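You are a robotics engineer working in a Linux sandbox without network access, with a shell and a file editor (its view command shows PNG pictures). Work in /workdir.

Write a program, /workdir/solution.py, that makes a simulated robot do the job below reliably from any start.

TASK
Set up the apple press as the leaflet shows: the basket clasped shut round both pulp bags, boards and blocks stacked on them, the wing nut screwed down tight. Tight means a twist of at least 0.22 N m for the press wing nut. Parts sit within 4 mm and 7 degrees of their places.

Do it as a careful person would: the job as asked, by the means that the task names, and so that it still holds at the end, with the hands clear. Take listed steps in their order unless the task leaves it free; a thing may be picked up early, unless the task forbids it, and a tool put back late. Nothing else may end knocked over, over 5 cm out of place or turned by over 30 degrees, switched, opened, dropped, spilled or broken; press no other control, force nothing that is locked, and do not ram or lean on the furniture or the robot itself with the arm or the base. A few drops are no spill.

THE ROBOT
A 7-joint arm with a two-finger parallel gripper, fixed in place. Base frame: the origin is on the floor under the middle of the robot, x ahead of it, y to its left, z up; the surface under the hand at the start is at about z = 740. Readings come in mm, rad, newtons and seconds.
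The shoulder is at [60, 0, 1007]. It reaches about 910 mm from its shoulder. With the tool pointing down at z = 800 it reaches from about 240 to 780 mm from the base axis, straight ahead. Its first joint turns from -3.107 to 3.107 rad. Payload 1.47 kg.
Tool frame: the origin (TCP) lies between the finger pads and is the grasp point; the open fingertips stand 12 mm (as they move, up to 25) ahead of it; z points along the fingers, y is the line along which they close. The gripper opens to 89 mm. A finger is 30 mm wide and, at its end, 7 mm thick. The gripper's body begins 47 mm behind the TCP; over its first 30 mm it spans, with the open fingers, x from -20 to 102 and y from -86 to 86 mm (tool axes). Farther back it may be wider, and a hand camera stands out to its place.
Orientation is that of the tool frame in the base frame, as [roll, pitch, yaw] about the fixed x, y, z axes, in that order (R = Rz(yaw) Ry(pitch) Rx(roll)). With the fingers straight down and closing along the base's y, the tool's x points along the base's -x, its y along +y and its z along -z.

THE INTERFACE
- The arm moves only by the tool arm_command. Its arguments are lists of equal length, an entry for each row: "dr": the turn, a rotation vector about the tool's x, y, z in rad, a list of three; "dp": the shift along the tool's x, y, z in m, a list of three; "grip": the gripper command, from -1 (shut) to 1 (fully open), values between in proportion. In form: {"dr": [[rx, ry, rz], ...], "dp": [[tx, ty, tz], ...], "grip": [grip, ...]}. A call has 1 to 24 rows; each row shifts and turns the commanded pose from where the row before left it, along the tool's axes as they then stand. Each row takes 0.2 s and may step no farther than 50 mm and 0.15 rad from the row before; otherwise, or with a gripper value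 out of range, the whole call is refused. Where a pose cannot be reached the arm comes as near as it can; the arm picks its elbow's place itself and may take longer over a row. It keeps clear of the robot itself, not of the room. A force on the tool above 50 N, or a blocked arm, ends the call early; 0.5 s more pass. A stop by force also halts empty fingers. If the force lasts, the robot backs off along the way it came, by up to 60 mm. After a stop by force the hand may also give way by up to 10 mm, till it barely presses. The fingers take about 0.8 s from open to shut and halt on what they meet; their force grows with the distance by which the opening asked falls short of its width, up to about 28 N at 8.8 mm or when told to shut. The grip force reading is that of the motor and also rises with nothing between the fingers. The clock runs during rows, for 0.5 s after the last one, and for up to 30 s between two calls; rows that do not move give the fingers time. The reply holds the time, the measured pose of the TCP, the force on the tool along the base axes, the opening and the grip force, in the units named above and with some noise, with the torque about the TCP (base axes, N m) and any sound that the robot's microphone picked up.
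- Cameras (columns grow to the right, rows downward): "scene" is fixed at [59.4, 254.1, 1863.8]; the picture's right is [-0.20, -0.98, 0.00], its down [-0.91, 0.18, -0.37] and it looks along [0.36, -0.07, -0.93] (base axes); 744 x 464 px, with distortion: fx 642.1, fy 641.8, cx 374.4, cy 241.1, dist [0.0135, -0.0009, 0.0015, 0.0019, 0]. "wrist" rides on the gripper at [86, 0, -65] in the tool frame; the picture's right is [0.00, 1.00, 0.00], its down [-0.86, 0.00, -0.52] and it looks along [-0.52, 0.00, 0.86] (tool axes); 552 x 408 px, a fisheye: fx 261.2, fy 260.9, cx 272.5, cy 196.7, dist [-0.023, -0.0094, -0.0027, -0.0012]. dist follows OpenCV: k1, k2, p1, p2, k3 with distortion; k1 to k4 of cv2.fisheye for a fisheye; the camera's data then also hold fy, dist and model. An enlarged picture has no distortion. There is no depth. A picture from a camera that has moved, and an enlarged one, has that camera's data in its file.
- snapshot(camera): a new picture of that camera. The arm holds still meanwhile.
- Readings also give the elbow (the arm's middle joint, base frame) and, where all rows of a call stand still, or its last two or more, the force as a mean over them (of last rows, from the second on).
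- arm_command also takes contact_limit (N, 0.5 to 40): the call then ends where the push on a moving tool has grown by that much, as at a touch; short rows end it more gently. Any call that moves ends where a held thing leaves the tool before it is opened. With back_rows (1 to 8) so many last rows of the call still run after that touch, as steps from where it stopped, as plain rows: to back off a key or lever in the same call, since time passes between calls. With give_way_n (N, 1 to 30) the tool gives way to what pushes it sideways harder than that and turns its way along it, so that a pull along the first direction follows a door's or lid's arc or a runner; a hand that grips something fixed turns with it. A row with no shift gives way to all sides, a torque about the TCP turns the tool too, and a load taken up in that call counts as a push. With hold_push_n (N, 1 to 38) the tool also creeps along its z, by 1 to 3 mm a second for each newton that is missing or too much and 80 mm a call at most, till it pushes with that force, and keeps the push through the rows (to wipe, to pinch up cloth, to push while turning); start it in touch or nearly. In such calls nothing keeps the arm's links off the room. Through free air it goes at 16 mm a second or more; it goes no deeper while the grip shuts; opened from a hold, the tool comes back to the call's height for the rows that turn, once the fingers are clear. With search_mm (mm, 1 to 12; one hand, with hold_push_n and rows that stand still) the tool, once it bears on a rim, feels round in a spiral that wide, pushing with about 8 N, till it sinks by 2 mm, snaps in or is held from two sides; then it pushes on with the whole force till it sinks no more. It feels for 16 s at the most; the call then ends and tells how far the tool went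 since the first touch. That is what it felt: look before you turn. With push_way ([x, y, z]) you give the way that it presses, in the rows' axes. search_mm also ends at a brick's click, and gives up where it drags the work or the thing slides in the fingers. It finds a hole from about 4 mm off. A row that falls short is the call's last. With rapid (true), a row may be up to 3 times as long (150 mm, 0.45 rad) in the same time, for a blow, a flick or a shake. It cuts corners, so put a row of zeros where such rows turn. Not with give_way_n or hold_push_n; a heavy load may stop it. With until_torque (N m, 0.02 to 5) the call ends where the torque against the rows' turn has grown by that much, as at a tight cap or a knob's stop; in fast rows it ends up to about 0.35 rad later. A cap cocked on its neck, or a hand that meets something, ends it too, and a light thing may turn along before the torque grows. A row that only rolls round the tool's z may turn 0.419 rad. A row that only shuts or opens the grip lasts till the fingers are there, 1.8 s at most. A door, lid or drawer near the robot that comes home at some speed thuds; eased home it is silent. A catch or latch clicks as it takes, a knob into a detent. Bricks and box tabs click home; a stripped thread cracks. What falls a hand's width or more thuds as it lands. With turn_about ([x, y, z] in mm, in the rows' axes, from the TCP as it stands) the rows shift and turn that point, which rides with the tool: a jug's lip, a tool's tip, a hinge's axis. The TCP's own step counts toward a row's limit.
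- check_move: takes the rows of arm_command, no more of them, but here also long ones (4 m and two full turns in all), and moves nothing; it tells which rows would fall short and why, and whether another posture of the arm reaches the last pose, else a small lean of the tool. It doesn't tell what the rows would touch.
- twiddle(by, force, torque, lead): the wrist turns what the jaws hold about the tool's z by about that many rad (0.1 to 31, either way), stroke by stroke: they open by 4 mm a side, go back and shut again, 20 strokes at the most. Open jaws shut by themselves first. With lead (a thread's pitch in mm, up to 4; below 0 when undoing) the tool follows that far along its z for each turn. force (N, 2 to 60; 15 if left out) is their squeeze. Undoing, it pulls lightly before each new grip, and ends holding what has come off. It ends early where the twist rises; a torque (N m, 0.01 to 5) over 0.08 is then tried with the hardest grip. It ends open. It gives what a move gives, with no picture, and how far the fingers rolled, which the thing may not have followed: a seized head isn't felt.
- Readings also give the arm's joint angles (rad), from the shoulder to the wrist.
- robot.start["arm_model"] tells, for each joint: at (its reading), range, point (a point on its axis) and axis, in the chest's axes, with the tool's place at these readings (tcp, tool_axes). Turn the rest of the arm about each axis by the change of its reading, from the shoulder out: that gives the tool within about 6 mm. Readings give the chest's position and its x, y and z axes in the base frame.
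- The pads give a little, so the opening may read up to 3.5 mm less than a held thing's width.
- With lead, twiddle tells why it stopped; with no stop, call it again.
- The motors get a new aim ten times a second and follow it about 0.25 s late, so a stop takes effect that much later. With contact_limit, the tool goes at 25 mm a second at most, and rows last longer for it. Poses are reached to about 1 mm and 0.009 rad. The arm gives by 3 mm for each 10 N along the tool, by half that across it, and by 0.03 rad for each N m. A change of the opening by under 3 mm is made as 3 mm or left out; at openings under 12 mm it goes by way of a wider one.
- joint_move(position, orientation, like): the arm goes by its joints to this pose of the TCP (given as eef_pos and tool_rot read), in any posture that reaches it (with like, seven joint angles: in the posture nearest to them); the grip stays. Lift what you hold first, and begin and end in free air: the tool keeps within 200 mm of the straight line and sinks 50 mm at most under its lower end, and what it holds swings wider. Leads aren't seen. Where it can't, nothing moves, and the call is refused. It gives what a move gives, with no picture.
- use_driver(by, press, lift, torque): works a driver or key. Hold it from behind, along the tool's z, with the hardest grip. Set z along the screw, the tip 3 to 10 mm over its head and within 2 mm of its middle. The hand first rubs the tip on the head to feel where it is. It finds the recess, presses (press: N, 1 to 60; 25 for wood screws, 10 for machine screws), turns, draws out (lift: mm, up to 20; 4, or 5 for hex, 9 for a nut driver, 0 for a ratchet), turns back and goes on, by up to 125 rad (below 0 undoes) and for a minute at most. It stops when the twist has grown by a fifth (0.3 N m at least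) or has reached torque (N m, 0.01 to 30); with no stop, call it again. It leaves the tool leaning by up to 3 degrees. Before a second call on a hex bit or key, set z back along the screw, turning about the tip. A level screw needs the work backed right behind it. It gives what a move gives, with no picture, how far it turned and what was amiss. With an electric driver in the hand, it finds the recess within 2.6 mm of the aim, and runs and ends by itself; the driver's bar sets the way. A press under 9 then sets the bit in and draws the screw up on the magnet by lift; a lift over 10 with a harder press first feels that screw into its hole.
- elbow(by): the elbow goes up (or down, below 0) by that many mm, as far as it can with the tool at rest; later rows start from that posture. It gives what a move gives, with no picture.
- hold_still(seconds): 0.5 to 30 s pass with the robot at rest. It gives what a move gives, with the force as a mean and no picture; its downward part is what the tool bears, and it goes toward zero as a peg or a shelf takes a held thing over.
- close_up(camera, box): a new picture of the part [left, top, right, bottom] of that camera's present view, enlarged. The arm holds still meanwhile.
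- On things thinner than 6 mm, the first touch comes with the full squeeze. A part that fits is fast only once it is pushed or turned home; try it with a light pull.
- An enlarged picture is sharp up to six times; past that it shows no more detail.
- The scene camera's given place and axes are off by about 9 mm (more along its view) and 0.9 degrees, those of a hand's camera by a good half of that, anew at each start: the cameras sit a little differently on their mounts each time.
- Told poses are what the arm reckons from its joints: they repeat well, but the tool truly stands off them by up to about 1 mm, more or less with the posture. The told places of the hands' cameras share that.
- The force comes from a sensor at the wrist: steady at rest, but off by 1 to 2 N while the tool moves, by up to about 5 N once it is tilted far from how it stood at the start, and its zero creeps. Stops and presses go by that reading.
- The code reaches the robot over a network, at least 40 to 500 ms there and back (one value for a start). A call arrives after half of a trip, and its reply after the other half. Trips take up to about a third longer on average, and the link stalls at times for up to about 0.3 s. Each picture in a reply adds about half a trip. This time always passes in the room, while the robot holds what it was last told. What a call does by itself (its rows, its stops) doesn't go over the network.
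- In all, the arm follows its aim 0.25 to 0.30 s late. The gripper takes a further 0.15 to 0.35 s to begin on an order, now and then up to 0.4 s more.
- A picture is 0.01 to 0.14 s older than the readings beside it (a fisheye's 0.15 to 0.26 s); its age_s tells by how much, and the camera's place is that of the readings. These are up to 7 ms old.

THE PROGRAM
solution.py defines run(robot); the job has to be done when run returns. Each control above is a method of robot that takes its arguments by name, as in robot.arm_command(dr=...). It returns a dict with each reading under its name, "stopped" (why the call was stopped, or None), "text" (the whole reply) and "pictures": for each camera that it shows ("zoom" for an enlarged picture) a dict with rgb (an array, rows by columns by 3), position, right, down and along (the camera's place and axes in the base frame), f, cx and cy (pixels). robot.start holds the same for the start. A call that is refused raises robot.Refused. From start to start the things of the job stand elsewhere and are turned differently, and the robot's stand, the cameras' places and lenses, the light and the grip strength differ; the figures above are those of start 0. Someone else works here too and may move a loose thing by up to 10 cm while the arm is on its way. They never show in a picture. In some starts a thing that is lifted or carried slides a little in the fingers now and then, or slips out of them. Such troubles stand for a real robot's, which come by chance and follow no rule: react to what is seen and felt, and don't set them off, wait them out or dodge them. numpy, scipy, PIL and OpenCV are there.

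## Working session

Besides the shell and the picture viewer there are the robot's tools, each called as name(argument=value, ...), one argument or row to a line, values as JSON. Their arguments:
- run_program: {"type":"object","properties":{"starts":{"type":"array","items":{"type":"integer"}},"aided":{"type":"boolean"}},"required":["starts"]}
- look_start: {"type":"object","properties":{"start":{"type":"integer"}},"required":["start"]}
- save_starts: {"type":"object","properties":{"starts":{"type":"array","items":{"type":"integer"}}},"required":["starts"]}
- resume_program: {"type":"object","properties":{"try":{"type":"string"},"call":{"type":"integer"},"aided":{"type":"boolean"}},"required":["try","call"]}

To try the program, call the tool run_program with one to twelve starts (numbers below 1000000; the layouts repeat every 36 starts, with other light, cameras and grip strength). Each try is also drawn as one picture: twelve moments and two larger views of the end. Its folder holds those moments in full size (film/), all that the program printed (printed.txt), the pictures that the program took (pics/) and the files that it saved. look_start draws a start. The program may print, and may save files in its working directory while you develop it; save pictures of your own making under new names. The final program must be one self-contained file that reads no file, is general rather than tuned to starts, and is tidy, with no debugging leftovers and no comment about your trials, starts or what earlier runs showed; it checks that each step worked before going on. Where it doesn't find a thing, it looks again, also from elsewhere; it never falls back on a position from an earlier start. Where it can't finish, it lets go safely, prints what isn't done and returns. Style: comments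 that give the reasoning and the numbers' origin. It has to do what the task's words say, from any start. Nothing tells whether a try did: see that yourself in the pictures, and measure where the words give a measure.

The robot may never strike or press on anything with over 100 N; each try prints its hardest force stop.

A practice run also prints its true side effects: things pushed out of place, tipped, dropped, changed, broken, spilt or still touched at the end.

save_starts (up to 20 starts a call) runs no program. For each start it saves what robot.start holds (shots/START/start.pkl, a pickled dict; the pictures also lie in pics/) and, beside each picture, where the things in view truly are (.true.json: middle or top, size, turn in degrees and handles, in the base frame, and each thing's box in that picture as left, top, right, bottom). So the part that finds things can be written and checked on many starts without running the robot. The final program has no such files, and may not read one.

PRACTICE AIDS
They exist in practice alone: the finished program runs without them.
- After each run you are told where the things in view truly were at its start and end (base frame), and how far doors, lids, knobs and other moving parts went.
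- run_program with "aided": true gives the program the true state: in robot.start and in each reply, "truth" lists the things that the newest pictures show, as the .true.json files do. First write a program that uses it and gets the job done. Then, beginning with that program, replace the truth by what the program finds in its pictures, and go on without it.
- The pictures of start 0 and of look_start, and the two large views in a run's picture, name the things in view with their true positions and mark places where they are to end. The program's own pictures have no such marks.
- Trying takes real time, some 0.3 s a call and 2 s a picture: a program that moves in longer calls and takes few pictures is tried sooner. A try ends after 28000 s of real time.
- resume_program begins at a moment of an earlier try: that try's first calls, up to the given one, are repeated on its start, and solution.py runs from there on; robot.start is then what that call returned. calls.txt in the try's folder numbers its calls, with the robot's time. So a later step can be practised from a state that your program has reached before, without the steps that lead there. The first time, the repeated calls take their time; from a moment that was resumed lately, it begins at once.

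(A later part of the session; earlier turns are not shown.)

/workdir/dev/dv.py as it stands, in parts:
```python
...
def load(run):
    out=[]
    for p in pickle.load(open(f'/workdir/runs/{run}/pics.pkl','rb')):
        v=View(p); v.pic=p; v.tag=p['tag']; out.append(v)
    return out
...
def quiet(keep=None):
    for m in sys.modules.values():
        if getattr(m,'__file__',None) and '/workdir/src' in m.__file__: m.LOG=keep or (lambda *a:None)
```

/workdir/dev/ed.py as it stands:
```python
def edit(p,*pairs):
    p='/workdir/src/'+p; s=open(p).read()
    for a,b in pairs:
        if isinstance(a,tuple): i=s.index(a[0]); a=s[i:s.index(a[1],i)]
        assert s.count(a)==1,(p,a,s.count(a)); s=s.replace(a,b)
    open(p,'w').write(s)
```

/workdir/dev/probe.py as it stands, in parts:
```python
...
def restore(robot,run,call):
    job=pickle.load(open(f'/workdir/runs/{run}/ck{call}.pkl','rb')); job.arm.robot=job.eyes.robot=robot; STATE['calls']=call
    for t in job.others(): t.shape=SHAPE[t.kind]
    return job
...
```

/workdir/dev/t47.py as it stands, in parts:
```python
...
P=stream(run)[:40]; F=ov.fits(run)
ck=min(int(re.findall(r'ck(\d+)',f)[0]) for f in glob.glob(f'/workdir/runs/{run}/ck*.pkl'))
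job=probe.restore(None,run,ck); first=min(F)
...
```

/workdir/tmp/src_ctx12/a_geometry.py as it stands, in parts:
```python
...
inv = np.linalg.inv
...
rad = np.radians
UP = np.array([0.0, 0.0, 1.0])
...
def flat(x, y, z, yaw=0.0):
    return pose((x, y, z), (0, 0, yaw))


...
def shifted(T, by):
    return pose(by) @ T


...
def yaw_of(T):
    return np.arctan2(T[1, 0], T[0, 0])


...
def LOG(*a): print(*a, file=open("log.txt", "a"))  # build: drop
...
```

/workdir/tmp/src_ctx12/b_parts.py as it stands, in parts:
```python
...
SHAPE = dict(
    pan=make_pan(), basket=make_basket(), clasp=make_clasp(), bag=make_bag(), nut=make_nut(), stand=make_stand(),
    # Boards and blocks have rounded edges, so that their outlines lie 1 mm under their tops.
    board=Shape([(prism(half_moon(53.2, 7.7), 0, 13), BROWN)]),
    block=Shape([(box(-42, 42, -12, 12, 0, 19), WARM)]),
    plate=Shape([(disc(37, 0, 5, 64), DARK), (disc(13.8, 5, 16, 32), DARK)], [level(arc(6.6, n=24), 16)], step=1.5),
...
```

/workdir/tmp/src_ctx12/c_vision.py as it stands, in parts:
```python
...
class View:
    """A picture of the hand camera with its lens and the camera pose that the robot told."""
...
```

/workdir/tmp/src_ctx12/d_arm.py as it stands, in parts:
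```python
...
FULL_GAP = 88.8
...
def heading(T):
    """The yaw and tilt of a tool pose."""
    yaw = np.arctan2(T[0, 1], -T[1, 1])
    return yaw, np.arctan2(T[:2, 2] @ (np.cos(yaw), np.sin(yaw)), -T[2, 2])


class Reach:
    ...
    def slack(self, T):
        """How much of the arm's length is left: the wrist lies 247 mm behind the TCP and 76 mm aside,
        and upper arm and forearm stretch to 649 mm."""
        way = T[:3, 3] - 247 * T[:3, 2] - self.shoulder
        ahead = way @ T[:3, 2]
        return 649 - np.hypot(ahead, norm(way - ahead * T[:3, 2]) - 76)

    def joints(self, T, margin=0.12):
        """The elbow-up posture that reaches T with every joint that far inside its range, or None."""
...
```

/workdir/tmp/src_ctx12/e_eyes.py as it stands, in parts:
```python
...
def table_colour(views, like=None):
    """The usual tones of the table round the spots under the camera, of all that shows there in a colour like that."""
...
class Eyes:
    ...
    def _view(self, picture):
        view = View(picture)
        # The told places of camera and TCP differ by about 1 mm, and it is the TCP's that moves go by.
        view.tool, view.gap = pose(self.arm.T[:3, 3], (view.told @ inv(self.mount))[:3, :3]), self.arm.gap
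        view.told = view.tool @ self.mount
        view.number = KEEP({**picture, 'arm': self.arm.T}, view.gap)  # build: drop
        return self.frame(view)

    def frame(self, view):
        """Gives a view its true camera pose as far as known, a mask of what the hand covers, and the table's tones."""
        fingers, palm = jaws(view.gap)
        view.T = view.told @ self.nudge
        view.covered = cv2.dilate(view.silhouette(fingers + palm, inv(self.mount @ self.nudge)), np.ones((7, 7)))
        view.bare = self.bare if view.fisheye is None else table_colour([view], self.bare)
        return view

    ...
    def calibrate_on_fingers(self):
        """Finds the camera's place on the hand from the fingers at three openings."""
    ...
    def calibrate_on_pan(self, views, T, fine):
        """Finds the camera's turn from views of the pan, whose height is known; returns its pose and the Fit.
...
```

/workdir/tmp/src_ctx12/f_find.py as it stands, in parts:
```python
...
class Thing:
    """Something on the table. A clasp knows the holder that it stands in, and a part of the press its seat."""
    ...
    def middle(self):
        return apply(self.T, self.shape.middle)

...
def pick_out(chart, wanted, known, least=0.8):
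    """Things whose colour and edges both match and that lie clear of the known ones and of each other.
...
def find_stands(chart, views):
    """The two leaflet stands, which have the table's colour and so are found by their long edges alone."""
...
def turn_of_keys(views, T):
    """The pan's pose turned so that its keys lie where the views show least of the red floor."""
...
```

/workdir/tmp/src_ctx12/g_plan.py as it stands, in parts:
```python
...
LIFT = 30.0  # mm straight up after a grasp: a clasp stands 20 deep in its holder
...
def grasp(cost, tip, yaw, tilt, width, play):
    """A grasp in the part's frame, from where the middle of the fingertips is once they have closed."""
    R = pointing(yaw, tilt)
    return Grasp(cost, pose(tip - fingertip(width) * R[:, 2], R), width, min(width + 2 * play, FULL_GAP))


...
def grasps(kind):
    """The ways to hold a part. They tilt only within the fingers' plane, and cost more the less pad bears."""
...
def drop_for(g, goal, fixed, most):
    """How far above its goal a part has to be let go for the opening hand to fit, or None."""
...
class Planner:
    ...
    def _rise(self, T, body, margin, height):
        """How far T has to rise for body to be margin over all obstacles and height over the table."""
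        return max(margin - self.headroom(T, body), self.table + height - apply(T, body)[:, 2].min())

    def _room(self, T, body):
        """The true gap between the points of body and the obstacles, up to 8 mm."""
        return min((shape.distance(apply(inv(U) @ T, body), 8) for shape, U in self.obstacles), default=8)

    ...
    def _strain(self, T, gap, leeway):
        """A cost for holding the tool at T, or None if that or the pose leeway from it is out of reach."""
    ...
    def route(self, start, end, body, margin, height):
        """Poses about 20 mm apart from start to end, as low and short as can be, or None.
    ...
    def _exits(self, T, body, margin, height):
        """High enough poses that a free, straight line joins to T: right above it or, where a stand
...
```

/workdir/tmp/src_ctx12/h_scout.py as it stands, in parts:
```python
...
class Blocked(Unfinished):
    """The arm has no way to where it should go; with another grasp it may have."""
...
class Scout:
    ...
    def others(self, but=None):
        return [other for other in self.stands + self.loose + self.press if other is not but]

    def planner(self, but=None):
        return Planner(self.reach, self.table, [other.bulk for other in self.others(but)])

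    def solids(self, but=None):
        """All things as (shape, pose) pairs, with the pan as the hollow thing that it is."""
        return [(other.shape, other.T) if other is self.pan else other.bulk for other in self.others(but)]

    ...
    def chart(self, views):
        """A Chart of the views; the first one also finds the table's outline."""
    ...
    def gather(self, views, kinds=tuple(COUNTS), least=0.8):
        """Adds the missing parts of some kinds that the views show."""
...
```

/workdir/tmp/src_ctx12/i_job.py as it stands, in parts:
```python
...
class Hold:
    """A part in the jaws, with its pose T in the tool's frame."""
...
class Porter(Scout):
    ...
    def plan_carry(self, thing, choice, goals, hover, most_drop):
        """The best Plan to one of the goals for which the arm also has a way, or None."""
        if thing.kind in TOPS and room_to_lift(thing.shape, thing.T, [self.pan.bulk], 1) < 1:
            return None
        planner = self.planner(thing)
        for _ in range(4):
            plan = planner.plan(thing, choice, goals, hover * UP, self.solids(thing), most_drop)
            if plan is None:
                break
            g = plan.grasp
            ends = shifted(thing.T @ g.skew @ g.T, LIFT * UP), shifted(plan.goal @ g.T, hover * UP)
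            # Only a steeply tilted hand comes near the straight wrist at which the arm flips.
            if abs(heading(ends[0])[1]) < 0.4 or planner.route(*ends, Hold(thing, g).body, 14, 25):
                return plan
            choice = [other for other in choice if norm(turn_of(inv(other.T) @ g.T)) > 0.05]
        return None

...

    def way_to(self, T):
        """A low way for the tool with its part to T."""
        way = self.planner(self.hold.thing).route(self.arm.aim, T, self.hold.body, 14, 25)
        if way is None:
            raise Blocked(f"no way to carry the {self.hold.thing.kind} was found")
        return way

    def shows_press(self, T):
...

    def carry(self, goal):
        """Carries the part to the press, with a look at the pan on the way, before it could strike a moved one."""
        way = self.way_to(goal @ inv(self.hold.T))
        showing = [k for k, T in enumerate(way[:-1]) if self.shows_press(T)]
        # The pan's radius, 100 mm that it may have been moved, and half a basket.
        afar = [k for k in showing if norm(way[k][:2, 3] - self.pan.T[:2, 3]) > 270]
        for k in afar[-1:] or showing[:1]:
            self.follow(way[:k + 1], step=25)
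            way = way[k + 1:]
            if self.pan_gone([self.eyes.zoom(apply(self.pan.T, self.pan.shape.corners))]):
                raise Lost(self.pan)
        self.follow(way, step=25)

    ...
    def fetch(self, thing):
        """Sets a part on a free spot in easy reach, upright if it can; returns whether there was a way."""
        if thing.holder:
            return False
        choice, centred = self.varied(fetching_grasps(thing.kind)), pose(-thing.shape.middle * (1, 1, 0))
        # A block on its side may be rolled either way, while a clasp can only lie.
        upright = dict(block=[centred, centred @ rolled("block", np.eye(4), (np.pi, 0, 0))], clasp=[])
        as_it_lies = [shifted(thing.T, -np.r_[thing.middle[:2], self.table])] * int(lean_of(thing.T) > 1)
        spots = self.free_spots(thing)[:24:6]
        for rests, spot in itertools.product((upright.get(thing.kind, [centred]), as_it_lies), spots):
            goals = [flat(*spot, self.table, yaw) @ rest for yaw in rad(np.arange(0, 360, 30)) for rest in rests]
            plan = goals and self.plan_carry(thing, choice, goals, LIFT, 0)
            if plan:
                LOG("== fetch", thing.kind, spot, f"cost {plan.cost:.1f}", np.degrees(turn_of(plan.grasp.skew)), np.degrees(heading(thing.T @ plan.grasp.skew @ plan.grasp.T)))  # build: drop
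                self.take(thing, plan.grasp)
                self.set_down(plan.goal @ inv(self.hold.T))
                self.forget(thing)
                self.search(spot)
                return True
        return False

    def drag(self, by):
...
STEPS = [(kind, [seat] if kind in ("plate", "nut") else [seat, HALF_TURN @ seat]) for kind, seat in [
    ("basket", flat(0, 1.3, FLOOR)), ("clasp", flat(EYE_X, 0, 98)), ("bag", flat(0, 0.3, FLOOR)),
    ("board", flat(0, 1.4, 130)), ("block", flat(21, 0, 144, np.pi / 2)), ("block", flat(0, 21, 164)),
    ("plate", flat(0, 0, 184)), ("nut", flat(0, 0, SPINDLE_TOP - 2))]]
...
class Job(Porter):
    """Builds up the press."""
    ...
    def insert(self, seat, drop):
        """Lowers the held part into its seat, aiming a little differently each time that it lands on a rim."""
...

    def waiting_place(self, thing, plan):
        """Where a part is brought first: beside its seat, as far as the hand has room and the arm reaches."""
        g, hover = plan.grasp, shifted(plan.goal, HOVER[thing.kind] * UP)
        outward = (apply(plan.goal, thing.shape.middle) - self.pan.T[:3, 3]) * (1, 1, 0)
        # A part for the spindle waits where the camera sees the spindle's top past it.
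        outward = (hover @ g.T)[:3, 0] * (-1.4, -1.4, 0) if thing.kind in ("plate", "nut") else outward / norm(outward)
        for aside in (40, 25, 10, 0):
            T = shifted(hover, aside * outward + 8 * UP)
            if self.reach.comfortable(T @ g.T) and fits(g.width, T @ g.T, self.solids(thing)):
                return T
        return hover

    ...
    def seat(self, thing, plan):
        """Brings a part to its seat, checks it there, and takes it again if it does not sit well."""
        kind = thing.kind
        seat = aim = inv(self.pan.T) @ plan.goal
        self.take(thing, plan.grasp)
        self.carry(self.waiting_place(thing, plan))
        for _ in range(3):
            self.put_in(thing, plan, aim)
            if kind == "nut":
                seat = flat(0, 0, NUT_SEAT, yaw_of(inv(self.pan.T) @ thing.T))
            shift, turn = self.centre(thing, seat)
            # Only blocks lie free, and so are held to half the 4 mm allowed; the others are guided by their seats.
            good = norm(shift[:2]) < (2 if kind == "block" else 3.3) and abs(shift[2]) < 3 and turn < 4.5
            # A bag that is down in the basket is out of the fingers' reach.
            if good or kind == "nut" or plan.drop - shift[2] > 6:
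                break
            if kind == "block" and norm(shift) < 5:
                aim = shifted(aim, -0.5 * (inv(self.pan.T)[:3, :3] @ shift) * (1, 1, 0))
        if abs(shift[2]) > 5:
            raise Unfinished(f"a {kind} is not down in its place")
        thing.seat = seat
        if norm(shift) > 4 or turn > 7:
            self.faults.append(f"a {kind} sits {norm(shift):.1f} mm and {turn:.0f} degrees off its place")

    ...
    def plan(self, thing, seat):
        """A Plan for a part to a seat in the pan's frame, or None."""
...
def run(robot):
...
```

```bash
cd /workdir && cat src/e_eyes.py | sed -n 1,152p; grep -n "def find_stands" -A45 src/f_find.py; grep -n "class View" -A30 src/c_vision.py; ls runs/052_start27/pics | grep png | head -30 | tr '\n' ' '
```

```text
from d_arm import *  # build: drop


# ---------------------------------------------------------------- the hand camera

WOOD, IRON, BLACK, STEEL, BARE, WARM_WOOD = range(6)
TABLE = 740.0


def ramp(value, none, full):
    return np.clip((value - none) / (full - none), 0, 1)


def table_colour(views, like=None):
    """The usual tones of the table round the spots under the camera, of all that shows there in a colour like that."""
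    tones = []
    for view in views:
        around = np.mgrid[-240:241:10, -240:241:10].reshape(2, -1).T + view.T[:2, 3]
        pixels = view.pixels(apply(inv(view.T), level(around[norm(around, axis=1) > 330], TABLE)))
        column, row = pixels[view.holds(pixels)].astype(int).T
        tones.append(view.tones[row, column])
    tones = np.concatenate(tones)
    if like is None:
        # The table is less red than the floor beside it and than nearly all things on it.
        like = np.median(tones[tones[:, 1] < np.percentile(tones[:, 1], 40)], axis=0)
    tones = tones[norm(tones[:, 1:] - like[1:], axis=1) < 0.15]
    return np.median(tones, axis=0) if len(tones) > 100 else like


def materials(view, pixels):
    """How far some pixels, given as an index, look like each material, judged against the bare table's tones."""
    light, red, blue = (view.tones[pixels] - view.bare).T
    # In these units bags are 0.4 warmer than the table and wood 0.5 to 1; red paint is 0.8 redder or
    # more and the boards 0.5; the plate is 0.8 darker and, unlike a shadow, 0.35 cooler. The table in
    # a stand's shade may be as warm as a bag, so wood is also told by a stricter measure.
    warm, iron = red - blue, ramp(red, 0.55, 0.8)
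    cool = ramp(warm, -0.08, -0.22)
    return np.array([ramp(warm, 0.12, 0.3) * (1 - iron), iron, ramp(light, -0.3, -0.55) * cool,
                     np.maximum(cool, ramp(light, 0.2, 0.35) * (warm < 0.15)) * (light > -0.4),
                     ramp(np.abs(warm + 0.04), 0.3, 0.2), ramp(warm, 0.3, 0.48) * (1 - iron)])


def term(view, shape, place, screens=()):
    """A Fit term from poses in the base frame: place(x) for the shape, (shape, pose) pairs for the screens."""
    back = inv(view.T)
    return view, shape, lambda x: back @ place(x), [(other, back @ U) for other, U in screens]


def settle(views, shape, T, others=(), slide=4.0, twist=5.0, widely=False):
    """Fits a thing that rests on a level support, within about slide mm and twist degrees: (pose, Fit)."""
    pivot = apply(T, shape.middle)

    def moved(x):
        return nudged(T, pivot, (x[0], x[1], 0), (0, 0, rad(x[2])))

    task = ([term(view, shape, moved, others) for view in views], [slide, slide, twist],
            2.5 * max(slide, rad(twist) * shape.radius / 2))
    fit = fit_widely(*task, 3) if widely else Fit(*task)
    return moved(fit.x), fit


class Eyes:
    """Takes pictures with the hand camera and learns how it truly sits on its mount."""

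    def __init__(self, robot, arm):
        self.robot, self.arm = robot, arm
        self.mount = inv(arm.T) @ View(robot.start["pictures"]["wrist"]).told
        self.nudge, self.bare, self.fingers = np.eye(4), None, []
        self.first = self._view(robot.start["pictures"]["wrist"])
        self.bare = table_colour([self.first])

    def _view(self, picture):
        view = View(picture)
        # The told places of camera and TCP differ by about 1 mm, and it is the TCP's that moves go by.
        view.tool, view.gap = pose(self.arm.T[:3, 3], (view.told @ inv(self.mount))[:3, :3]), self.arm.gap
        view.told = view.tool @ self.mount
        view.number = KEEP({**picture, 'arm': self.arm.T}, view.gap)  # build: drop
        return self.frame(view)

    def frame(self, view):
        """Gives a view its true camera pose as far as known, a mask of what the hand covers, and the table's tones."""
        fingers, palm = jaws(view.gap)
        view.T = view.told @ self.nudge
        view.covered = cv2.dilate(view.silhouette(fingers + palm, inv(self.mount @ self.nudge)), np.ones((7, 7)))
        view.bare = self.bare if view.fisheye is None else table_colour([view], self.bare)
        return view

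    def look(self):
        return self._view(self.robot.snapshot(camera="wrist")["pictures"]["wrist"])

    def zoom(self, points):
        """An enlarged picture of points in the base frame, with a border of 12 fisheye pixels."""
        size = np.array(self.first.rgb.shape[1::-1])
        pixels = self.first.pixels(apply(inv(self.arm.T @ self.mount @ self.nudge), points)).clip(0, size)
        # Nothing shows below the palm's edge.
        palm = self.first.pixels(apply(inv(self.mount @ self.nudge), [(25, 0, -47)]))[0, 1]
        pixels[:, 1] = np.minimum(pixels[:, 1], palm)
        # Enlarging is sharp up to six times, that is down to a box of 92 pixels.
        half = np.clip(np.ptp(pixels, axis=0).max() / 2 + 12, 46, 180)
        middle = ((pixels.min(0) + pixels.max(0)) / 2).clip(half, size - half)
        reply = self.robot.close_up(camera="wrist", box=np.r_[middle - half, middle + half].astype(int).tolist())
        return self._view(reply["pictures"]["zoom"])

    def facing(self, target, yaw, tilt, distance):
        """The tool pose that has the target in the middle of the picture, that far from the camera."""
        R = pointing(yaw, tilt)
        return pose(target - R @ apply(self.mount, (0, 0, distance)), R)

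    def _finger_terms(self, nudge):
        return [(view, shape, lambda x: inv(self.mount @ nudge(x)), ()) for view, shape in self.fingers]

    def calibrate_on_fingers(self):
        """Finds the camera's place on the hand from the fingers at three openings."""
        for gap in (16, 44, FULL_GAP):
            fingers, palm = jaws(self.arm.jaws(gap))
            view = self.zoom(apply(self.arm.T, np.concatenate(fingers)))
            view.covered[:] = 0
            self.fingers.append((view, Shape([(layer, DARK) for layer in fingers], fillers=palm, step=1.5)))
        # The mount is off by about 5 mm and half a degree; along the view it may be several times that.
        starts = [pose((0, 0, z)) for z in (-21, -14, -7, 0, 7, 14, 21)]
        fits = [Fit(self._finger_terms(lambda x: start @ pose(x[:3], x[3:])), [4, 4, 4, 0.006, 0.006, 0.006], 12)
                for start in starts]
        start, fit = max(zip(starts, fits), key=lambda entry: entry[1].support)
        self.nudge = start @ pose(fit.x[:3], fit.x[3:])
        LOG("fingers", self.nudge[:3, 3], turn_of(self.nudge) * 200, f"{fit.support:.2f}")  # build: drop

    def calibrate_on_pan(self, views, T, fine):
        """Finds the camera's turn from views of the pan, whose height is known; returns its pose and the Fit.

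        The focal length may be off by up to 1 %, which acts like a stretch along the line of sight.
        Turning and stretching about the fingertips leaves what they have shown untouched.
        """
        nudge, pivot = self.nudge, apply(inv(self.mount @ self.nudge), 20 * UP)

        def turned(x):
            return nudge @ pose(pivot + x[:3], x[3:6]) @ np.diag([1, 1, 1 + x[6], 1]) @ pose(-pivot)

        def moved(x):
            return shifted(T, (*x[7:9], 0)) @ flat(0, 0, 0, x[9])

        terms = [(view, SHAPE["pan"], lambda x, view=view: inv(view.told @ turned(x)) @ moved(x), ()) for view in views]
        if fine:
            fit = Fit(terms + self._finger_terms(turned), [0.2, 0.2, 0.5, 0.003, 0.003, 0.003, 0.003, 1, 1, 0.012], 3)
        else:
            # The fingers tell least about the camera's nod, so the search starts from three of those.
            fit = max((Fit(terms, [0.01, 0.01, 0.01, 0.008, 0.008, 0.004, 0.005, 5, 5, 0.001], 15, nod * np.eye(10)[3])
                       for nod in (-0.015, 0, 0.015)), key=lambda fit: fit.support)
        self.nudge = turned(fit.x)
        for view in views:
            self.frame(view)
        LOG("pan", self.nudge[:3, 3], turn_of(self.nudge) * 200, f"f {norm(self.nudge[:3, 2]) * 100 - 100:.2f}", moved(fit.x)[:3, 3], f"{np.degrees(yaw_of(moved(fit.x))):.1f} {fit.support:.2f}")  # build: drop
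        return moved(fit.x), fit
215:def find_stands(chart, views):
216-    """The two leaflet stands, which have the table's colour and so are found by their long edges alone."""
217-    shape, chance, found = SHAPE["stand"], np.random.default_rng(0), []
218-    spots = chart.grid.reshape(*chart.size, 2)[::10, ::10][chart.region[::10, ::10]]
219-    spots = spots[norm(spots, axis=1) > 600]
220-    for _ in range(2):
221-        places = np.array([(*spot - apply(flat(0, 0, 0, yaw), shape.middle)[:2], yaw)
222-                           for spot in spots for yaw in rad(np.arange(0, 360, 6))])
223-        for blur, spread, keep in ((6, 0, 600), (4, 12, 300), (2.5, 6, 100), (1.5, 3, 16)):
224-            if spread:
225-                places = np.repeat(places, 20, axis=0)
226-                places += chance.normal(size=places.shape) * spread * np.array([1, 1, 0.005])
227-            scores = 0
228-            for view in views:
229-                lines, batches = line_maps(view, blur), np.array_split(places, len(places) // 2000 + 1)
230-                scores = scores + np.concatenate([line_scores(view, lines, batch, chart.table) for batch in batches])
231-            places = places[np.argsort(-scores)]
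232-            # One survivor per neighbourhood keeps the candidates diverse.
233-            places = places[np.sort(np.unique(np.round(places / (50, 50, 0.25)), axis=0, return_index=True)[1])[:keep]]
234-        T, _ = max((settle(views, shape, flat(x, y, chart.table, yaw), slide=4, twist=1.5) for x, y, yaw in places),
235-                   key=lambda entry: entry[1].support * np.sqrt(entry[1].count))
236-        LOG("  stand", T[:3, 3], f"{np.degrees(yaw_of(T)):.0f} {_.support:.2f} {_.count:.0f}")  # build: drop
237-        found.append(Thing("stand", T))
238-        # Two stands cannot overlap, and searching beside the first keeps it from crowding out the second.
239-        spots = spots[norm(spots - found[0].middle[:2], axis=1) > 380]
240-    return found
241-
242-
243-def turn_of_keys(views, T):
244-    """The pan's pose turned so that its keys lie where the views show least of the red floor."""
245-    keys = level(np.c_[np.r_[-72:-51:3, 54:73:3], np.zeros(14)], FLOOR)
246-
247-    def redness(U):
248-        pixels = [view.pixels(apply(inv(view.T) @ U, keys)) for view in views]
249-        return np.mean([view.tones[row, column, :2].sum() for view, some in zip(views, pixels)
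250-                        for column, row in some[view.holds(some)].astype(int)])
251-
252-    return min((T @ flat(0, 0, 0, yaw) for yaw in rad(np.arange(-90, 90, 0.5))), key=redness)
6:class View:
7-    """A picture of the hand camera with its lens and the camera pose that the robot told."""
8-
9-    def __init__(self, picture):
10-        self.rgb = picture["rgb"]
11-        axes = np.array([picture["right"], picture["down"], picture["along"]]).T
12-        self.told = pose(picture["position"], Rotation.from_matrix(axes).as_matrix())
13-        self.f, self.fy = picture["f"], picture.get("fy", picture["f"])
14-        self.centre = np.array([picture["cx"], picture["cy"]])
15-        self.fisheye = picture["dist"] if picture.get("model") == "fisheye" else None
16-        self.covered = np.zeros(self.rgb.shape[:2], np.uint8)
17-        # Logarithms make edges equally strong in light and shade; the offset tames grain in the dark.
18-        log = np.log(cv2.GaussianBlur(self.rgb.astype(np.float32), (0, 0), 0.8) + 12)
19-        self.tones = np.dstack([log.mean(2), 2 * (log[..., 0] - log[..., 1]), 2 * (log[..., 2] - log[..., 1])])
20-        self.grain = np.median(norm(self.tones[::4, 2:] - self.tones[::4, :-2], axis=2)) / 2
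21-
22-    def pixels(self, points):
23-        """Where points, given in the camera's frame, show in the picture."""
24-        if self.fisheye is None:
25-            scale = 1 / np.maximum(points[:, 2], 1e-3)
26-        else:
27-            r = np.maximum(np.hypot(points[:, 0], points[:, 1]), 1e-9)
28-            angle = np.arctan2(r, points[:, 2])
29-            bent = np.minimum(angle, 1.3) ** 2
30-            scale = angle * (1 + bent * np.polyval(self.fisheye[::-1], bent)) / r
31-        return points[:, :2] * scale[:, None] * (self.f, self.fy) + self.centre
32-
33-    def holds(self, pixels, margin=4):
34-        """Which pixels lie in the picture and are not covered by the hand."""
35-        height, width = self.rgb.shape[:2]
36-        inside = ((pixels > margin) & (pixels < np.array([width, height]) - 1 - margin)).all(1)
000_scene.png 000_wrist.png 002_zoom.png 004_zoom.png 007_zoom.png 013_wrist.png 016_wrist.png 019_wrist.png 022_wrist.png 025_wrist.png 028_wrist.png 031_wrist.png 034_wrist.png 037_wrist.png 041_zoom.png 044_zoom.png 047_zoom.png 050_zoom.png 063_wrist.png 066_zoom.png 070_zoom.png 074_zoom.png 085_wrist.png 087_wrist.png 090_wrist.png 094_zoom.png 096_zoom.png 099_zoom.png 101_zoom.png 110_wrist.png 
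```

```bash
cd /workdir && cat > dev/t60.py <<'E'
"""t60.py RUN : rebuild a job's survey (stands, ground) from the pictures of an unlogged run -> tmp/job_RUN.pkl"""
from dv import *
import i_job,probe,glob,json,re
from i_job import *
from PIL import Image
quiet()
def pic(f):
    d=json.load(open(f[:-4]+'.json')); d['rgb']=np.array(Image.open(f).convert('RGB')); return d
def job_of(run):
    fs=sorted(glob.glob(f'/workdir/runs/{run}/pics/*_wrist.png'))+[]
    start=pickle.load(open(f"/workdir/shots/{int(run.split('start')[1])}/start.pkl",'rb'))
    class R:
        pass
    r=R(); r.start=start; job=Job(r); e=job.eyes
    zs=sorted(glob.glob(f'/workdir/runs/{run}/pics/*_zoom.png'))
    def see(f,gap):
        p=pic(f); job.arm.T=View(p).told@inv(e.mount); job.arm.gap=gap; return e._view(p)
    it=iter(zs); job.arm.jaws=lambda g:g; gaps=iter((16,44,FULL_GAP)); e.zoom=lambda pts:see(next(it),next(gaps))
    e.calibrate_on_fingers()
    views=[see(f,FULL_GAP) for f in fs[1:10]]; e.bare=table_colour(views); views=[e.frame(v) for v in views]
    pan=pick_out(job.chart(views),[("pan",1,[np.eye(4)])],[])[0]; job.press=[pan]
    pv=[see(next(it),FULL_GAP) for _ in range(4)]; T,_=e.calibrate_on_pan(pv,pan.T,False); T,_=e.calibrate_on_pan(pv,turn_of_keys(pv,T),True); pan.T=T; job.home=T
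    views=[e.frame(v) for v in views]; job.stands=find_stands(job.chart(views),views[1::2]); job.gather(views)
    job.field=np.array([t.middle[:2] for t in job.loose+job.press],np.float32)
    return job
if __name__=='__main__':
    job=job_of(sys.argv[1])
    for t in job.others(): print(t.kind,t.T[:3,3],t.middle,round(np.degrees(yaw_of(t.T))))
    pickle.dump(dict(stands=[t.T for t in job.stands],loose=[(t.kind,t.T) for t in job.loose],pan=job.pan.T,ground=job.ground,field=job.field),open(f'/workdir/tmp/job_{sys.argv[1]}.pkl','wb'))
E
cd dev && OMP_NUM_THREADS=1 python t60.py 052_start27
```

```text
stand [872.3 504.7 740. ] [804.2 436.4 872. ] 135
stand [408.3 709.7 740. ] [474.7 779.8 872. ] -43
board [163.9 383.5 740. ] [171.2 413.1 746.5] -14
board [ 44.4 609.2 740. ] [ 15.4 599.8 746.5] 108
block [543.8 152.5 740. ] [543.8 152.5 749.5] -46
plate [350.8 295.9 740. ] [350.8 295.9 748. ] 2
block [460.9 183.8 740. ] [460.9 183.8 749.5] -130
block [713.3 303.1 740. ] [713.3 303.1 749.5] -137
block [586.3 267.4 740. ] [586.3 267.4 749.5] -29
nut [499.8 331.3 740. ] [499.8 331.3 752. ] 35
bag [120.7 708.3 740. ] [124.9 677.9 785.2] -172
bag [223.8 724.2 740. ] [226.7 754.8 785.2] -5
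holder [712.7 172.6 740. ] [712.7 172.6 752. ] 105
basket [181.7 540.1 740. ] [210.9 550.5 787. ] -70
basket [313.  637.5 740. ] [340.8 651.3 787. ] -64
clasp [719.  148.4 744. ] [719.  148.4 768.5] 105
clasp [706.3 196.7 744. ] [706.3 196.7 768.5] 105
pan [442.7 475.4 740. ] [442.7 475.4 866.4] -44
```

```bash
cd /workdir && cat > dev/t61.py <<'E'
from dv import *
import i_job,probe
from i_job import *
quiet()
def make27():
    d=pickle.load(open('/workdir/tmp/job_052_start27.pkl','rb'))
    class R: pass
    r=R(); r.start=pickle.load(open('/workdir/shots/27/start.pkl','rb')); job=Job(r)
    job.stands=[Thing('stand',T) for T in d['stands']]; job.ground,job.field=d['ground'],d['field']
    job.loose=[Thing(k,T) for k,T in d['loose'] if k not in('basket','clasp','bag')]
    P=flat(498,461,740,rad(-45))@flat(0,9,0); job.home=P
    job.press=[Thing('pan',P)]+[Thing(k,P@s) for k,ss in STEPS[:2] for s in ss]+[Thing('bag',P@STEPS[2][1][1])]
    bag=Thing('bag',flat(226,602,740,rad(4))@flat(0,-SHAPE['bag'].middle[1],0)); job.loose.append(bag)
    return job,bag
if __name__=='__main__':
    job,bag=make27(); print(job.press[-1].middle)
    for job.mishaps in (0,3,5,8):
        t=time.time(); plan=job.plan(bag,STEPS[2][1][0]); g=plan.grasp
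        a,b=shifted(bag.T@g.T,LIFT*UP),job.waiting_place(bag,plan)@g.T; h=shifted(plan.goal@g.T,104*UP)
        print(f'{plan.cost:.1f}',plan.drop,np.degrees(heading(a)),np.degrees(heading(b)),job.reach.joints(a),job.reach.joints(b),job.reach.slack(b),(b-h)[:3,3],time.time()-t)
        pl=job.planner(bag); body=Hold(bag,g).body
        for name,T in(('a',a),('b',b),('h',h)): print(name,len(list(itertools.islice(pl._exits(T,body,14,25),3))),pl._room(T,body),pl._rise(T,body,14,25))
        t=time.time(); print(pl.route(a,b,body,14,25) is not None,time.time()-t,pl.route(a,h,body,14,25) is not None)
E
cd dev && OMP_NUM_THREADS=1 python t61.py
```

```text
[482.5 445.5 827.2]
2.7 23.71875 [-176.    8.] [135.   8.] [ 1.2  0.7  0.   1.3  0.1  1.2 -2.1] [ 0.7  0.9  0.   0.7  0.1  1.6 -1.6] 9.263379218403088 [0. 0. 0.] 14.465504884719849
a 3 8 -7.0
b 0 4.3159146666667665 81.0
h 0 4.3159146666667665 81.0
False 5.998838901519775 False
3.3 23.71875 [-176.    8.] [135.   8.] [ 1.2  0.7  0.   1.3  0.1  1.2 -2.1] [ 0.7  0.9  0.   0.7  0.1  1.6 -1.6] 9.263379218403088 [0. 0. 0.] 13.603389501571655
a 3 8 -7.0
b 0 4.3159146666667665 81.0
h 0 4.3159146666667665 81.0
False 6.241032838821411 False
2.8 23.71875 [ 4. -8.] [-45.  -8.] [1.2 0.7 0.  1.3 0.1 1.2 1.1] [0.7 0.9 0.  0.7 0.1 1.6 1.5] 9.263379218402974 [0. 0. 0.] 10.064311742782593
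a 3 8 -7.0
b 0 4.315914666666756 81.0
h 0 4.315914666666756 81.0
False 8.431658267974854 False
4.3 33 [-176.    0.] [135.  -0.] [ 1.3  0.6  0.   1.5 -0.   1.  -1.9] [ 0.9  0.8  0.   0.8 -0.   1.5 -1.5] 10.733597279017545 [0. 0. 0.] 9.934460401535034
a 3 8 -7.0
b 0 4.3159146666667505 81.0
h 0 4.3159146666667505 81.0
False 6.792335748672485 False
```

```bash
cd /workdir && nproc && free -m && cat dev/probe.py | head -90 && ls -d runs/*/ | sed 's/runs.//' | tr '\n' ' ' && grep -n "class Thing" -A40 src/f_find.py && cat dev/tr.py
```

```text
2
               total        used        free      shared  buff/cache   available
Mem:            3984         369        3463          13         399        3615
Swap:              0           0           0
"""practice-only logging against the truth"""
from tr import *
import pickle
NAME={v[0]:k for k,v in KIND.items()}; NAME['holder']='clasp holder'
class Spy:
    def __init__(s,robot): s.r=robot; s.start=robot.start; s.Refused=robot.Refused; STATE['truth']=robot.start.get('truth')
    def __getattr__(s,name):
        def call(**k):
            STATE['calls']=STATE.get('calls',0)+(name!='check_move'); r=getattr(s.r,name)(**k)
            if r.get('truth'): STATE['truth']=r['truth']
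            return r
        return call
def compare(job,thing,view):
    pickle.dump(dict(n=view.number,nudge=job.eyes.nudge,things=[(t.kind,t.T) for t in job.others(thing)+[thing]],press=len(job.press)),open('fits.pks','ab'))
    tr=STATE['truth'] or []; out=[]
    for t in (thing,job.pan):
        c=[u for u in tr if u['name']==NAME[t.kind]]
        if not c or t.kind=='pan' and norm(thing.middle[:2]-t.middle[:2])>130: continue
        off=dict(pan=(0,0,107),basket=(0,31,47),bag=(0,30,44),board=(0,30.5,7)).get(t.kind,t.shape.middle); m=apply(t.T,off)
        ce=lambda u:np.array(u['centre'])+(apply(flat(0,0,0,rad(u['yaw'])),(0,9,0)) if t.kind=='pan' else 0)
        u=min(c,key=lambda u:norm(ce(u)-m)); out.append(f"{t.kind} {m-ce(u)} y{np.degrees(wrap(2*(yaw_of(t.T)-rad(u['yaw']))))/2:.1f} lean {np.degrees(lean_of(t.T)):.1f}/{u['tilt']}")
    LOG('    #%d err'%view.number,*out)

def on_step(job):
    e=job.eyes; r=job.arm.robot; job.arm.robot=e.robot=None; keep=e.fingers,e.first.tones; e.fingers=[]; e.first.tones=None
    sh=[(t,t.shape) for t in job.others()]
    for t,_ in sh: t.shape=None
    pickle.dump(job,open(f"ck{STATE['calls']}.pkl",'wb')); job.arm.robot=e.robot=r; e.fingers,e.first.tones=keep; LOG('checkpoint',STATE['calls'])
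    for t,x in sh: t.shape=x
def restore(robot,run,call):
    job=pickle.load(open(f'/workdir/runs/{run}/ck{call}.pkl','rb')); job.arm.robot=job.eyes.robot=robot; STATE['calls']=call
    for t in job.others(): t.shape=SHAPE[t.kind]
    return job
def on_end(job):
    from fin import final
    import resource; LOG('peak MB',resource.getrusage(0).ru_maxrss//1024)
    tr=STATE['truth']
    if tr and any(t['name']=='press pan' for t in tr): print('FINAL',final([(t['name'],t['centre'],t['yaw']) for t in tr]))
002_start0/ 004_start0/ 005_start0/ 006_start17/ 007_start2/ 008_start1/ 008_start11/ 008_start13/ 008_start16/ 008_start18/ 008_start3/ 008_start5/ 008_start8/ 009_start0/ 010_start0/ 011_start0/ 012_start2/ 013_start1/ 013_start18/ 013_start21/ 013_start5/ 013_start7/ 013_start8/ 014_start2/ 015_start2/ 016_start2/ 017_start2/ 018_start2/ 019_start0/ 019_start2/ 020_start0/ 020_start8/ 021_start0/ 021_start8/ 022_start0/ 023_start0/ 024_start15/ 024_start8/ 025_start18/ 025_start23/ 025_start8/ 025_start9/ 026_start23/ 026_start9/ 027_start23/ 028_start23/ 029_start1/ 029_start18/ 029_start23/ 029_start8/ 030_start18/ 030_start8/ 031_start1/ 031_start3/ 031_start4/ 031_start5/ 032_start1/ 032_start5/ 032_start6/ 032_start7/ 033_start10/ 033_start11/ 033_start12/ 033_start13/ 033_start14/ 033_start16/ 033_start17/ 033_start5/ 034_start10/ 035_start10/ 036_start10/ 037_start0/ 037_start13/ 037_start19/ 037_start2/ 037_start20/ 037_start21/ 037_start22/ 037_start23/ 037_start3/ 038_start23/ 039_start3/ 040_start21/ 041_start56/ 042_start37/ 042_start39/ 042_start40/ 042_start41/ 042_start44/ 042_start45/ 042_start51/ 042_start54/ 042_start59/ 043_start44/ 044_start44/ 045_start37/ 045_start38/ 045_start42/ 045_start43/ 045_start46/ 045_start47/ 045_start48/ 045_start49/ 045_start54/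 045_start75/ 046_start38/ 048_start93/ 049_start108/ 049_start112/ 049_start113/ 049_start115/ 049_start116/ 049_start117/ 049_start121/ 049_start122/ 049_start124/ 049_start125/ 050_start116/ 051_start116/ 052_start24/ 052_start25/ 052_start26/ 052_start27/ 052_start28/ 052_start29/ 052_start30/ 052_start31/ 052_start32/ 052_start33/ 12:class Thing:
13-    """Something on the table. A clasp knows the holder that it stands in, and a part of the press its seat."""
14-
15-    def __init__(self, kind, T, holder=None):
16-        self.kind, self.shape, self.T, self.holder, self.seat = kind, SHAPE[kind], T, holder, None
17-
18-    @property
19-    def middle(self):
20-        return apply(self.T, self.shape.middle)
21-
22-    @property
23-    def bulk(self):
24-        return BULK[self.kind], self.T
25-
26-    def hides(self, eye, other):
27-        """The share of another thing that lies behind this one, seen from eye."""
28-        back = inv(self.T)
29-        return BULK[self.kind].hides(apply(back, eye), apply(back @ other.T, other.shape.probes[::5])).mean()
30-
31-
32-def slices(shape, rest):
33-    """(height, mask) for cuts through a resting shape, near its top and foot if it is tall, round its middle."""
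34-    corners, middle = apply(rest, shape.corners), apply(rest, shape.middle)
35-    half = int(norm((corners - middle)[:, :2], axis=1).max() / CELL) + 5
36-    grid = np.mgrid[-half:half + 1, -half:half + 1].reshape(2, -1).T * CELL + middle[:2]
37-    heights = np.arange(corners[:, 2].min() + 1, corners[:, 2].max(), 2.0)
38-    masks = np.zeros((len(heights), len(grid)), np.float32)
39-    for mask, height in zip(masks, heights):
40-        points = apply(inv(rest), level(grid, height))
41-        for faces in shape.faces:
42-            mask[(points @ faces[:, :3].T + faces[:, 3]).max(1) < 0] = 1
43-    broad = np.flatnonzero(masks.sum(1) > 0.6 * masks.sum(1).max())
44-    ends = (broad[0], broad[-1]) if broad[-1] - broad[0] > 12 else (broad[-1],)
45-    return [(heights[k], masks[k].reshape(2 * half + 1, -1)) for k in ends]
46-
47-
48-class Chart:
49-    """What several views agree to lie over each cell of a patch of the table, at any height."""
50-
51-    def __init__(self, views, table, low, high):
52-        self.views, self.table, self.low, self.high = views, table, np.array(low, float), high
import sys; sys.path[:0]=['/workdir/src','/workdir/dev','/workdir']
from g_plan import *
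import json,pickle
KIND={'press pan':('pan',9),'basket half':('basket',-31),'steel clasp':('clasp',0),'apple pulp bag':('bag',-30),'half-moon board':('board',-30.5),'press block':('block',0),'thrust plate':('plate',0),'press wing nut':('nut',0)}
def parts_of(truth):
    out=[]
    for t in truth:
        if t['name'] in KIND:
            k,dy=KIND[t['name']]; out.append((k,flat(*t['centre'][:2],t['foot_top_z'][0],rad(t['yaw']))@flat(0,dy,0)))
    return out
def truth_of(s):
    out=[]
    for cam in('scene','wrist'):
        for t in json.load(open(f'/workdir/shots/{s}/pics/000_{cam}.true.json'))['things']:
            if not any(u['name']==t['name'] and u['centre']==t['centre'] for u in out): out.append(t)
    return out
def holder_of(parts):
    c=[T for k,T in parts if k=='clasp']
    if len(c)<2: return []
    m=(c[0][:3,3]+c[1][:3,3])/2; return [(SHAPE['holder'],flat(m[0],m[1],740,yaw_of(c[0])))]
def slots(kind):
    pi=np.pi
    return dict(basket=[[flat(0,0,42,a)] for a in(0,pi)],bag=[[flat(0,0,42,a)] for a in(0,pi)],board=[[flat(0,0,130,a)] for a in(0,pi)],
      clasp=[[flat(x,0,99,a) for a in(0,pi)] for x in(72,-72)],
      block=[[flat(x,0,144,a) for a in(pi/2,-pi/2)] for x in(21,-21)],block2=[[flat(0,y,164,a) for a in(0,pi)] for y in(21,-21)],
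      plate=[[flat(0,0,184,rad(a)) for a in range(0,360,45)]],nut=[[flat(0,0,215,rad(a)) for a in range(0,360,45)]])[kind]
```

```bash
cd /workdir && cat > /tmp/e1.py <<'E'
import sys; sys.path.insert(0,'/workdir/dev')
from ed import edit
edit('i_job.py',
('''        for _ in range(4):
            plan = planner.plan(thing, choice, goals, hover * UP, self.solids(thing), most_drop)''','''        for _ in range(8):
            plan = planner.plan(thing, choice, goals, hover * UP, self.solids(thing), most_drop)'''),
('''            # Only a steeply tilted hand comes near the straight wrist at which the arm flips.
            if abs(heading(ends[0])[1]) < 0.4 or planner.route(*ends, Hold(thing, g).body, 14, 25):
                return plan
''','''            # Between two good poses, the wrist may have to flip, or the arm be too short to pass over the spindle.
            if planner.route(*ends, Hold(thing, g).body, 14, 25):
                return plan
            LOG("  no route", np.degrees(heading(ends[0])), np.degrees(heading(ends[1])))  # build: drop
'''),
('''    def way_to(self, T):
        """A low way for the tool with its part to T."""
        way = self.planner(self.hold.thing).route(self.arm.aim, T, self.hold.body, 14, 25)
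        if way is None:
            raise Blocked(f"no way to carry the {self.hold.thing.kind} was found")
        return way
''','''    def way_to(self, *ends):
        """A low way for the tool with its part, to the first of some poses that has one."""
        planner = self.planner(self.hold.thing)
        for T in ends:
            if way := planner.route(self.arm.aim, T, self.hold.body, 14, 25):
                return way
        raise Blocked(f"no way to carry the {self.hold.thing.kind} was found")
'''),
('''    def carry(self, goal):''','''    def carry(self, goals):'''),
('''        way = self.way_to(goal @ inv(self.hold.T))
        showing''','''        way = self.way_to(*(goal @ inv(self.hold.T) for goal in goals))
        showing'''),
('''    def waiting_place(self, thing, plan):
        """Where a part is brought first: beside its seat, as far as the hand has room and the arm reaches."""''','''    def waiting_places(self, thing, plan):
        """Where a part may be brought first: beside its seat, as far as the hand has room and the arm reaches."""'''),
('''                return T
        return hover
''','''                yield T
        yield hover
'''),
('self.carry(self.waiting_place(thing, plan))','self.carry(self.waiting_places(thing, plan))'))
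E
python /tmp/e1.py; cat > dev/mklay.py <<'E'
"""collects layouts (stands, loose, pan, ground, field, start) -> tmp/lay/N.pkl"""
from dv import *
import i_job,probe,glob,re,os
from i_job import *
quiet(); os.makedirs('/workdir/tmp/lay',exist_ok=True)
for lay in range(34):
    if os.path.exists(f'/workdir/tmp/lay/{lay}.pkl'): continue
    runs=[r.split('/')[-1] for r in sorted(glob.glob('/workdir/runs/0[3-5]*'),reverse=True) if int(r.split('start')[1])%36==lay]
    job=None
    for run in runs:
        cks=[int(re.findall(r'ck(\d+)',f)[0]) for f in glob.glob(f'/workdir/runs/{run}/ck*.pkl')]
        if cks and min(cks)<70:
            j=probe.restore(None,run,min(cks))
            if len(j.loose)==15 and getattr(j,'field',None) is not None: job=j; break
    if job is None and lay>23:
        import t60
        try: job=t60.job_of(f'052_start{lay}')
        except Exception as e: print(lay,repr(e))
    if job is None: print(lay,'none'); continue
    pickle.dump(dict(stands=[t.T for t in job.stands],loose=[(t.kind,t.T) for t in job.loose],pan=job.pan.T,ground=job.ground,field=job.field,reach=job.reach,mount=job.eyes.mount,table=job.table),open(f'/workdir/tmp/lay/{lay}.pkl','wb'))
    print(lay,len(job.loose),job.pan.T[:3,3],flush=True)
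E
cd dev && OMP_NUM_THREADS=1 python t61.py 2>&1 | tail -3
```

```text
    t=time.time(); plan=job.plan(bag,STEPS[2][1][0]); g=plan.grasp
                                                        ^^^^^^^^^^
AttributeError: 'NoneType' object has no attribute 'grasp'
```

save_starts(
  starts=[24,25,26,28,29,30,31,32,33],
)

```text
shots/24: start.pkl, pics/000_scene.true.json, pics/000_wrist.true.json
shots/25: start.pkl, pics/000_scene.true.json, pics/000_wrist.true.json
shots/26: start.pkl, pics/000_scene.true.json, pics/000_wrist.true.json
shots/28: start.pkl, pics/000_scene.true.json, pics/000_wrist.true.json
shots/29: start.pkl, pics/000_scene.true.json, pics/000_wrist.true.json
shots/30: start.pkl, pics/000_scene.true.json, pics/000_wrist.true.json
shots/31: start.pkl, pics/000_scene.true.json, pics/000_wrist.true.json
shots/32: start.pkl, pics/000_scene.true.json, pics/000_wrist.true.json
shots/33: start.pkl, pics/000_scene.true.json, pics/000_wrist.true.json
```

```bash
cd /workdir/dev && (OMP_NUM_THREADS=1 python mklay.py > ../tmp/mklay.txt 2>&1 &) ; cat > t62.py <<'E'
from t61 import *
quiet(print)
job,bag=make27()
t=time.time(); plan=job.plan(bag,STEPS[2][1][0]); print(plan and (plan.cost,np.degrees(heading(plan.goal@plan.grasp.T))),time.time()-t)
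pl=job.planner(bag); goal=job.pan.T@STEPS[2][1][0]; fixed=job.solids(bag)
for g in grasps('bag'):
    if g.cost>5: continue
    h=shifted(goal@g.T,104*UP)
    if pl._strain(goal@g.T,g.width,104*UP) is None: continue
    d=drop_for(g,goal,fixed,33)
    if d is None: continue
    body=Hold(bag,g).body
    print(f'{g.cost:.1f}',np.degrees(heading(h)),g.T[:3,3],f'drop {d:.0f} slack {job.reach.slack(h):.0f} room {pl._room(h,body):.1f} rise {pl._rise(h,body,14,25):.0f}',len(list(itertools.islice(pl._exits(h,body,14,25),1))))
E
OMP_NUM_THREADS=1 python t62.py; grep -n "BULK" -B1 -A8 ../src/b_parts.py | sed -n 1,50p
```

```text
    0.0 [ 427.    -2.8 1032. ] F [0. 0. 0.] T [0. 0. 0.] gap 88.8 q3,7 [-0.9 -2.5]  
  no route [-176.    8.] [135.   8.]
  no route [ 4. -8.] [-45.  -8.]
  no route [ 4. -0.] [-45.  -0.]
  no route [-176.    0.] [135.  -0.]
  no route [-176.   15.] [135.  15.]
  no route [  4. -15.] [-45. -15.]
  no route [-176.   22.] [135.  22.]
  no route [  4. -22.] [-45. -22.]
None 169.58746576309204
2.0 [-45.  -0.] [-34.   28.1  98. ] drop 23 slack 9 room 4.3 rise 81 0
1.9 [-45.  -0.] [-34.   28.1  93. ] drop 27 slack 11 room 4.3 rise 81 0
1.1 [-45.  -0.] [-29.   29.   97.8] drop 30 slack 9 room 4.3 rise 81 0
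0.6 [-45.  -0.] [-25.   29.5  97.7] drop 30 slack 9 room 4.3 rise 81 0
0.6 [-45.  -0.] [25.  29.5 97.7] drop 30 slack 10 room 4.3 rise 81 0
1.1 [-45.  -0.] [29.  29.  97.8] drop 28 slack 10 room 4.3 rise 81 0
1.1 [-45.  -0.] [29.  29.  92.8] drop 33 slack 12 room 4.3 rise 81 0
2.0 [-45.  -0.] [34.  28.1 98. ] drop 23 slack 11 room 4.3 rise 81 0
1.9 [-45.  -0.] [34.  28.1 93. ] drop 27 slack 13 room 4.3 rise 81 0
2.0 [-45.   8.] [-37.3  28.   92.7] drop 28 slack 8 room 4.3 rise 81 0
0.6 [-45.  -8.] [28.3 29.4 97.4] drop 24 slack 9 room 4.3 rise 81 0
0.6 [-45.  -8.] [28.3 29.4 92.4] drop 29 slack 11 room 4.3 rise 81 0
1.1 [-45.  -8.] [32.3 28.9 97.6] drop 24 slack 9 room 4.3 rise 81 0
1.1 [-45.  -8.] [32.3 28.9 92.6] drop 28 slack 11 room 4.3 rise 81 0
2.3 [-45.  -8.] [37.3 28.  97.7] drop 23 slack 10 room 4.3 rise 81 0
2.0 [-45.  -8.] [37.3 28.  92.7] drop 28 slack 11 room 4.3 rise 81 0
0.7 [-45. -15.] [31.1 29.4 96.9] drop 25 slack 8 room 4.3 rise 81 0
0.7 [-45. -15.] [31.1 29.4 91.9] drop 30 slack 10 room 4.3 rise 81 0
1.2 [-45. -15.] [35.2 28.8 97. ] drop 25 slack 8 room 4.3 rise 81 0
1.2 [-45. -15.] [35.2 28.8 92. ] drop 30 slack 10 room 4.3 rise 81 0
2.5 [-45. -15.] [40.2 27.9 97.2] drop 24 slack 9 room 4.3 rise 81 0
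2.1 [-45. -15.] [40.2 27.9 92.2] drop 29 slack 10 room 4.3 rise 81 0
0.7 [-45. -22.] [33.9 29.3 91. ] drop 31 slack 9 room 4.3 rise 81 0
1.3 [-45. -22.] [37.9 28.7 91.1] drop 31 slack 9 room 4.3 rise 81 0
2.3 [-45. -22.] [43.  27.8 91.3] drop 31 slack 9 room 4.3 rise 81 0
2.0 [135.  -0.] [-34.   28.1  98. ] drop 23 slack 9 room 4.3 rise 81 0
1.9 [135.  -0.] [-34.   28.1  93. ] drop 27 slack 11 room 4.3 rise 81 0
1.1 [135.  -0.] [-29.   29.   97.8] drop 28 slack 9 room 4.3 rise 81 0
1.1 [135.  -0.] [-29.   29.   92.8] drop 33 slack 11 room 4.3 rise 81 0
0.6 [135.  -0.] [-25.   29.5  97.7] drop 30 slack 9 room 4.3 rise 81 0
0.6 [135.  -0.] [25.  29.5 97.7] drop 30 slack 10 room 4.3 rise 81 0
1.1 [135.  -0.] [29.  29.  97.8] drop 30 slack 10 room 4.3 rise 81 0
2.0 [135.  -0.] [34.  28.1 98. ] drop 23 slack 11 room 4.3 rise 81 0
1.9 [135.  -0.] [34.  28.1 93. ] drop 27 slack 13 room 4.3 rise 81 0
0.6 [135.   8.] [28.3 29.4 97.4] drop 24 slack 9 room 4.3 rise 81 0
0.6 [135.   8.] [28.3 29.4 92.4] drop 29 slack 11 room 4.3 rise 81 0
1.1 [135.   8.] [32.3 28.9 97.6] drop 24 slack 9 room 4.3 rise 81 0
1.1 [135.   8.] [32.3 28.9 92.6] drop 28 slack 11 room 4.3 rise 81 0
2.3 [135.   8.] [37.3 28.  97.7] drop 23 slack 10 room 4.3 rise 81 0
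2.0 [135.   8.] [37.3 28.  92.7] drop 28 slack 11 room 4.3 rise 81 0
2.0 [135.  -8.] [-37.3  28.   92.7] drop 28 slack 8 room 4.3 rise 81 0
0.7 [135.  15.] [31.1 29.4 96.9] drop 25 slack 8 room 4.3 rise 81 0
0.7 [135.  15.] [31.1 29.4 91.9] drop 30 slack 10 room 4.3 rise 81 0
1.2 [135.  15.] [35.2 28.8 97. ] drop 25 slack 8 room 4.3 rise 81 0
1.2 [135.  15.] [35.2 28.8 92. ] drop 30 slack 10 room 4.3 rise 81 0
2.5 [135.  15.] [40.2 27.9 97.2] drop 24 slack 9 room 4.3 rise 81 0
2.1 [135.  15.] [40.2 27.9 92.2] drop 29 slack 10 room 4.3 rise 81 0
0.7 [135.  22.] [33.9 29.3 91. ] drop 31 slack 9 room 4.3 rise 81 0
1.3 [135.  22.] [37.9 28.7 91.1] drop 31 slack 9 room 4.3 rise 81 0
2.3 [135.  22.] [43.  27.8 91.3] drop 31 slack 9 room 4.3 rise 81 0
92-# flat parts fit under it, between its legs. The stands are measured from afar, and their tops only to 10 mm.
93:BULK = SHAPE | dict(
94-    pan=Shape([(disc(91, 36, 57), RED), (box(-8, 8, -122, 122, 24, 50), RED), (disc(6.1, 57, SPINDLE_TOP, 12), PLAIN)]),
95-    stand=make_stand(pad=12))
96-
97-
98-def fingertip(gap):
99-    """How far the fingertips stand ahead of the TCP: they swing on 55 mm links as the jaws close."""
100-    return np.sqrt(55.0 ** 2 - (gap / 2 - 9) ** 2) - 29.9
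101-
```

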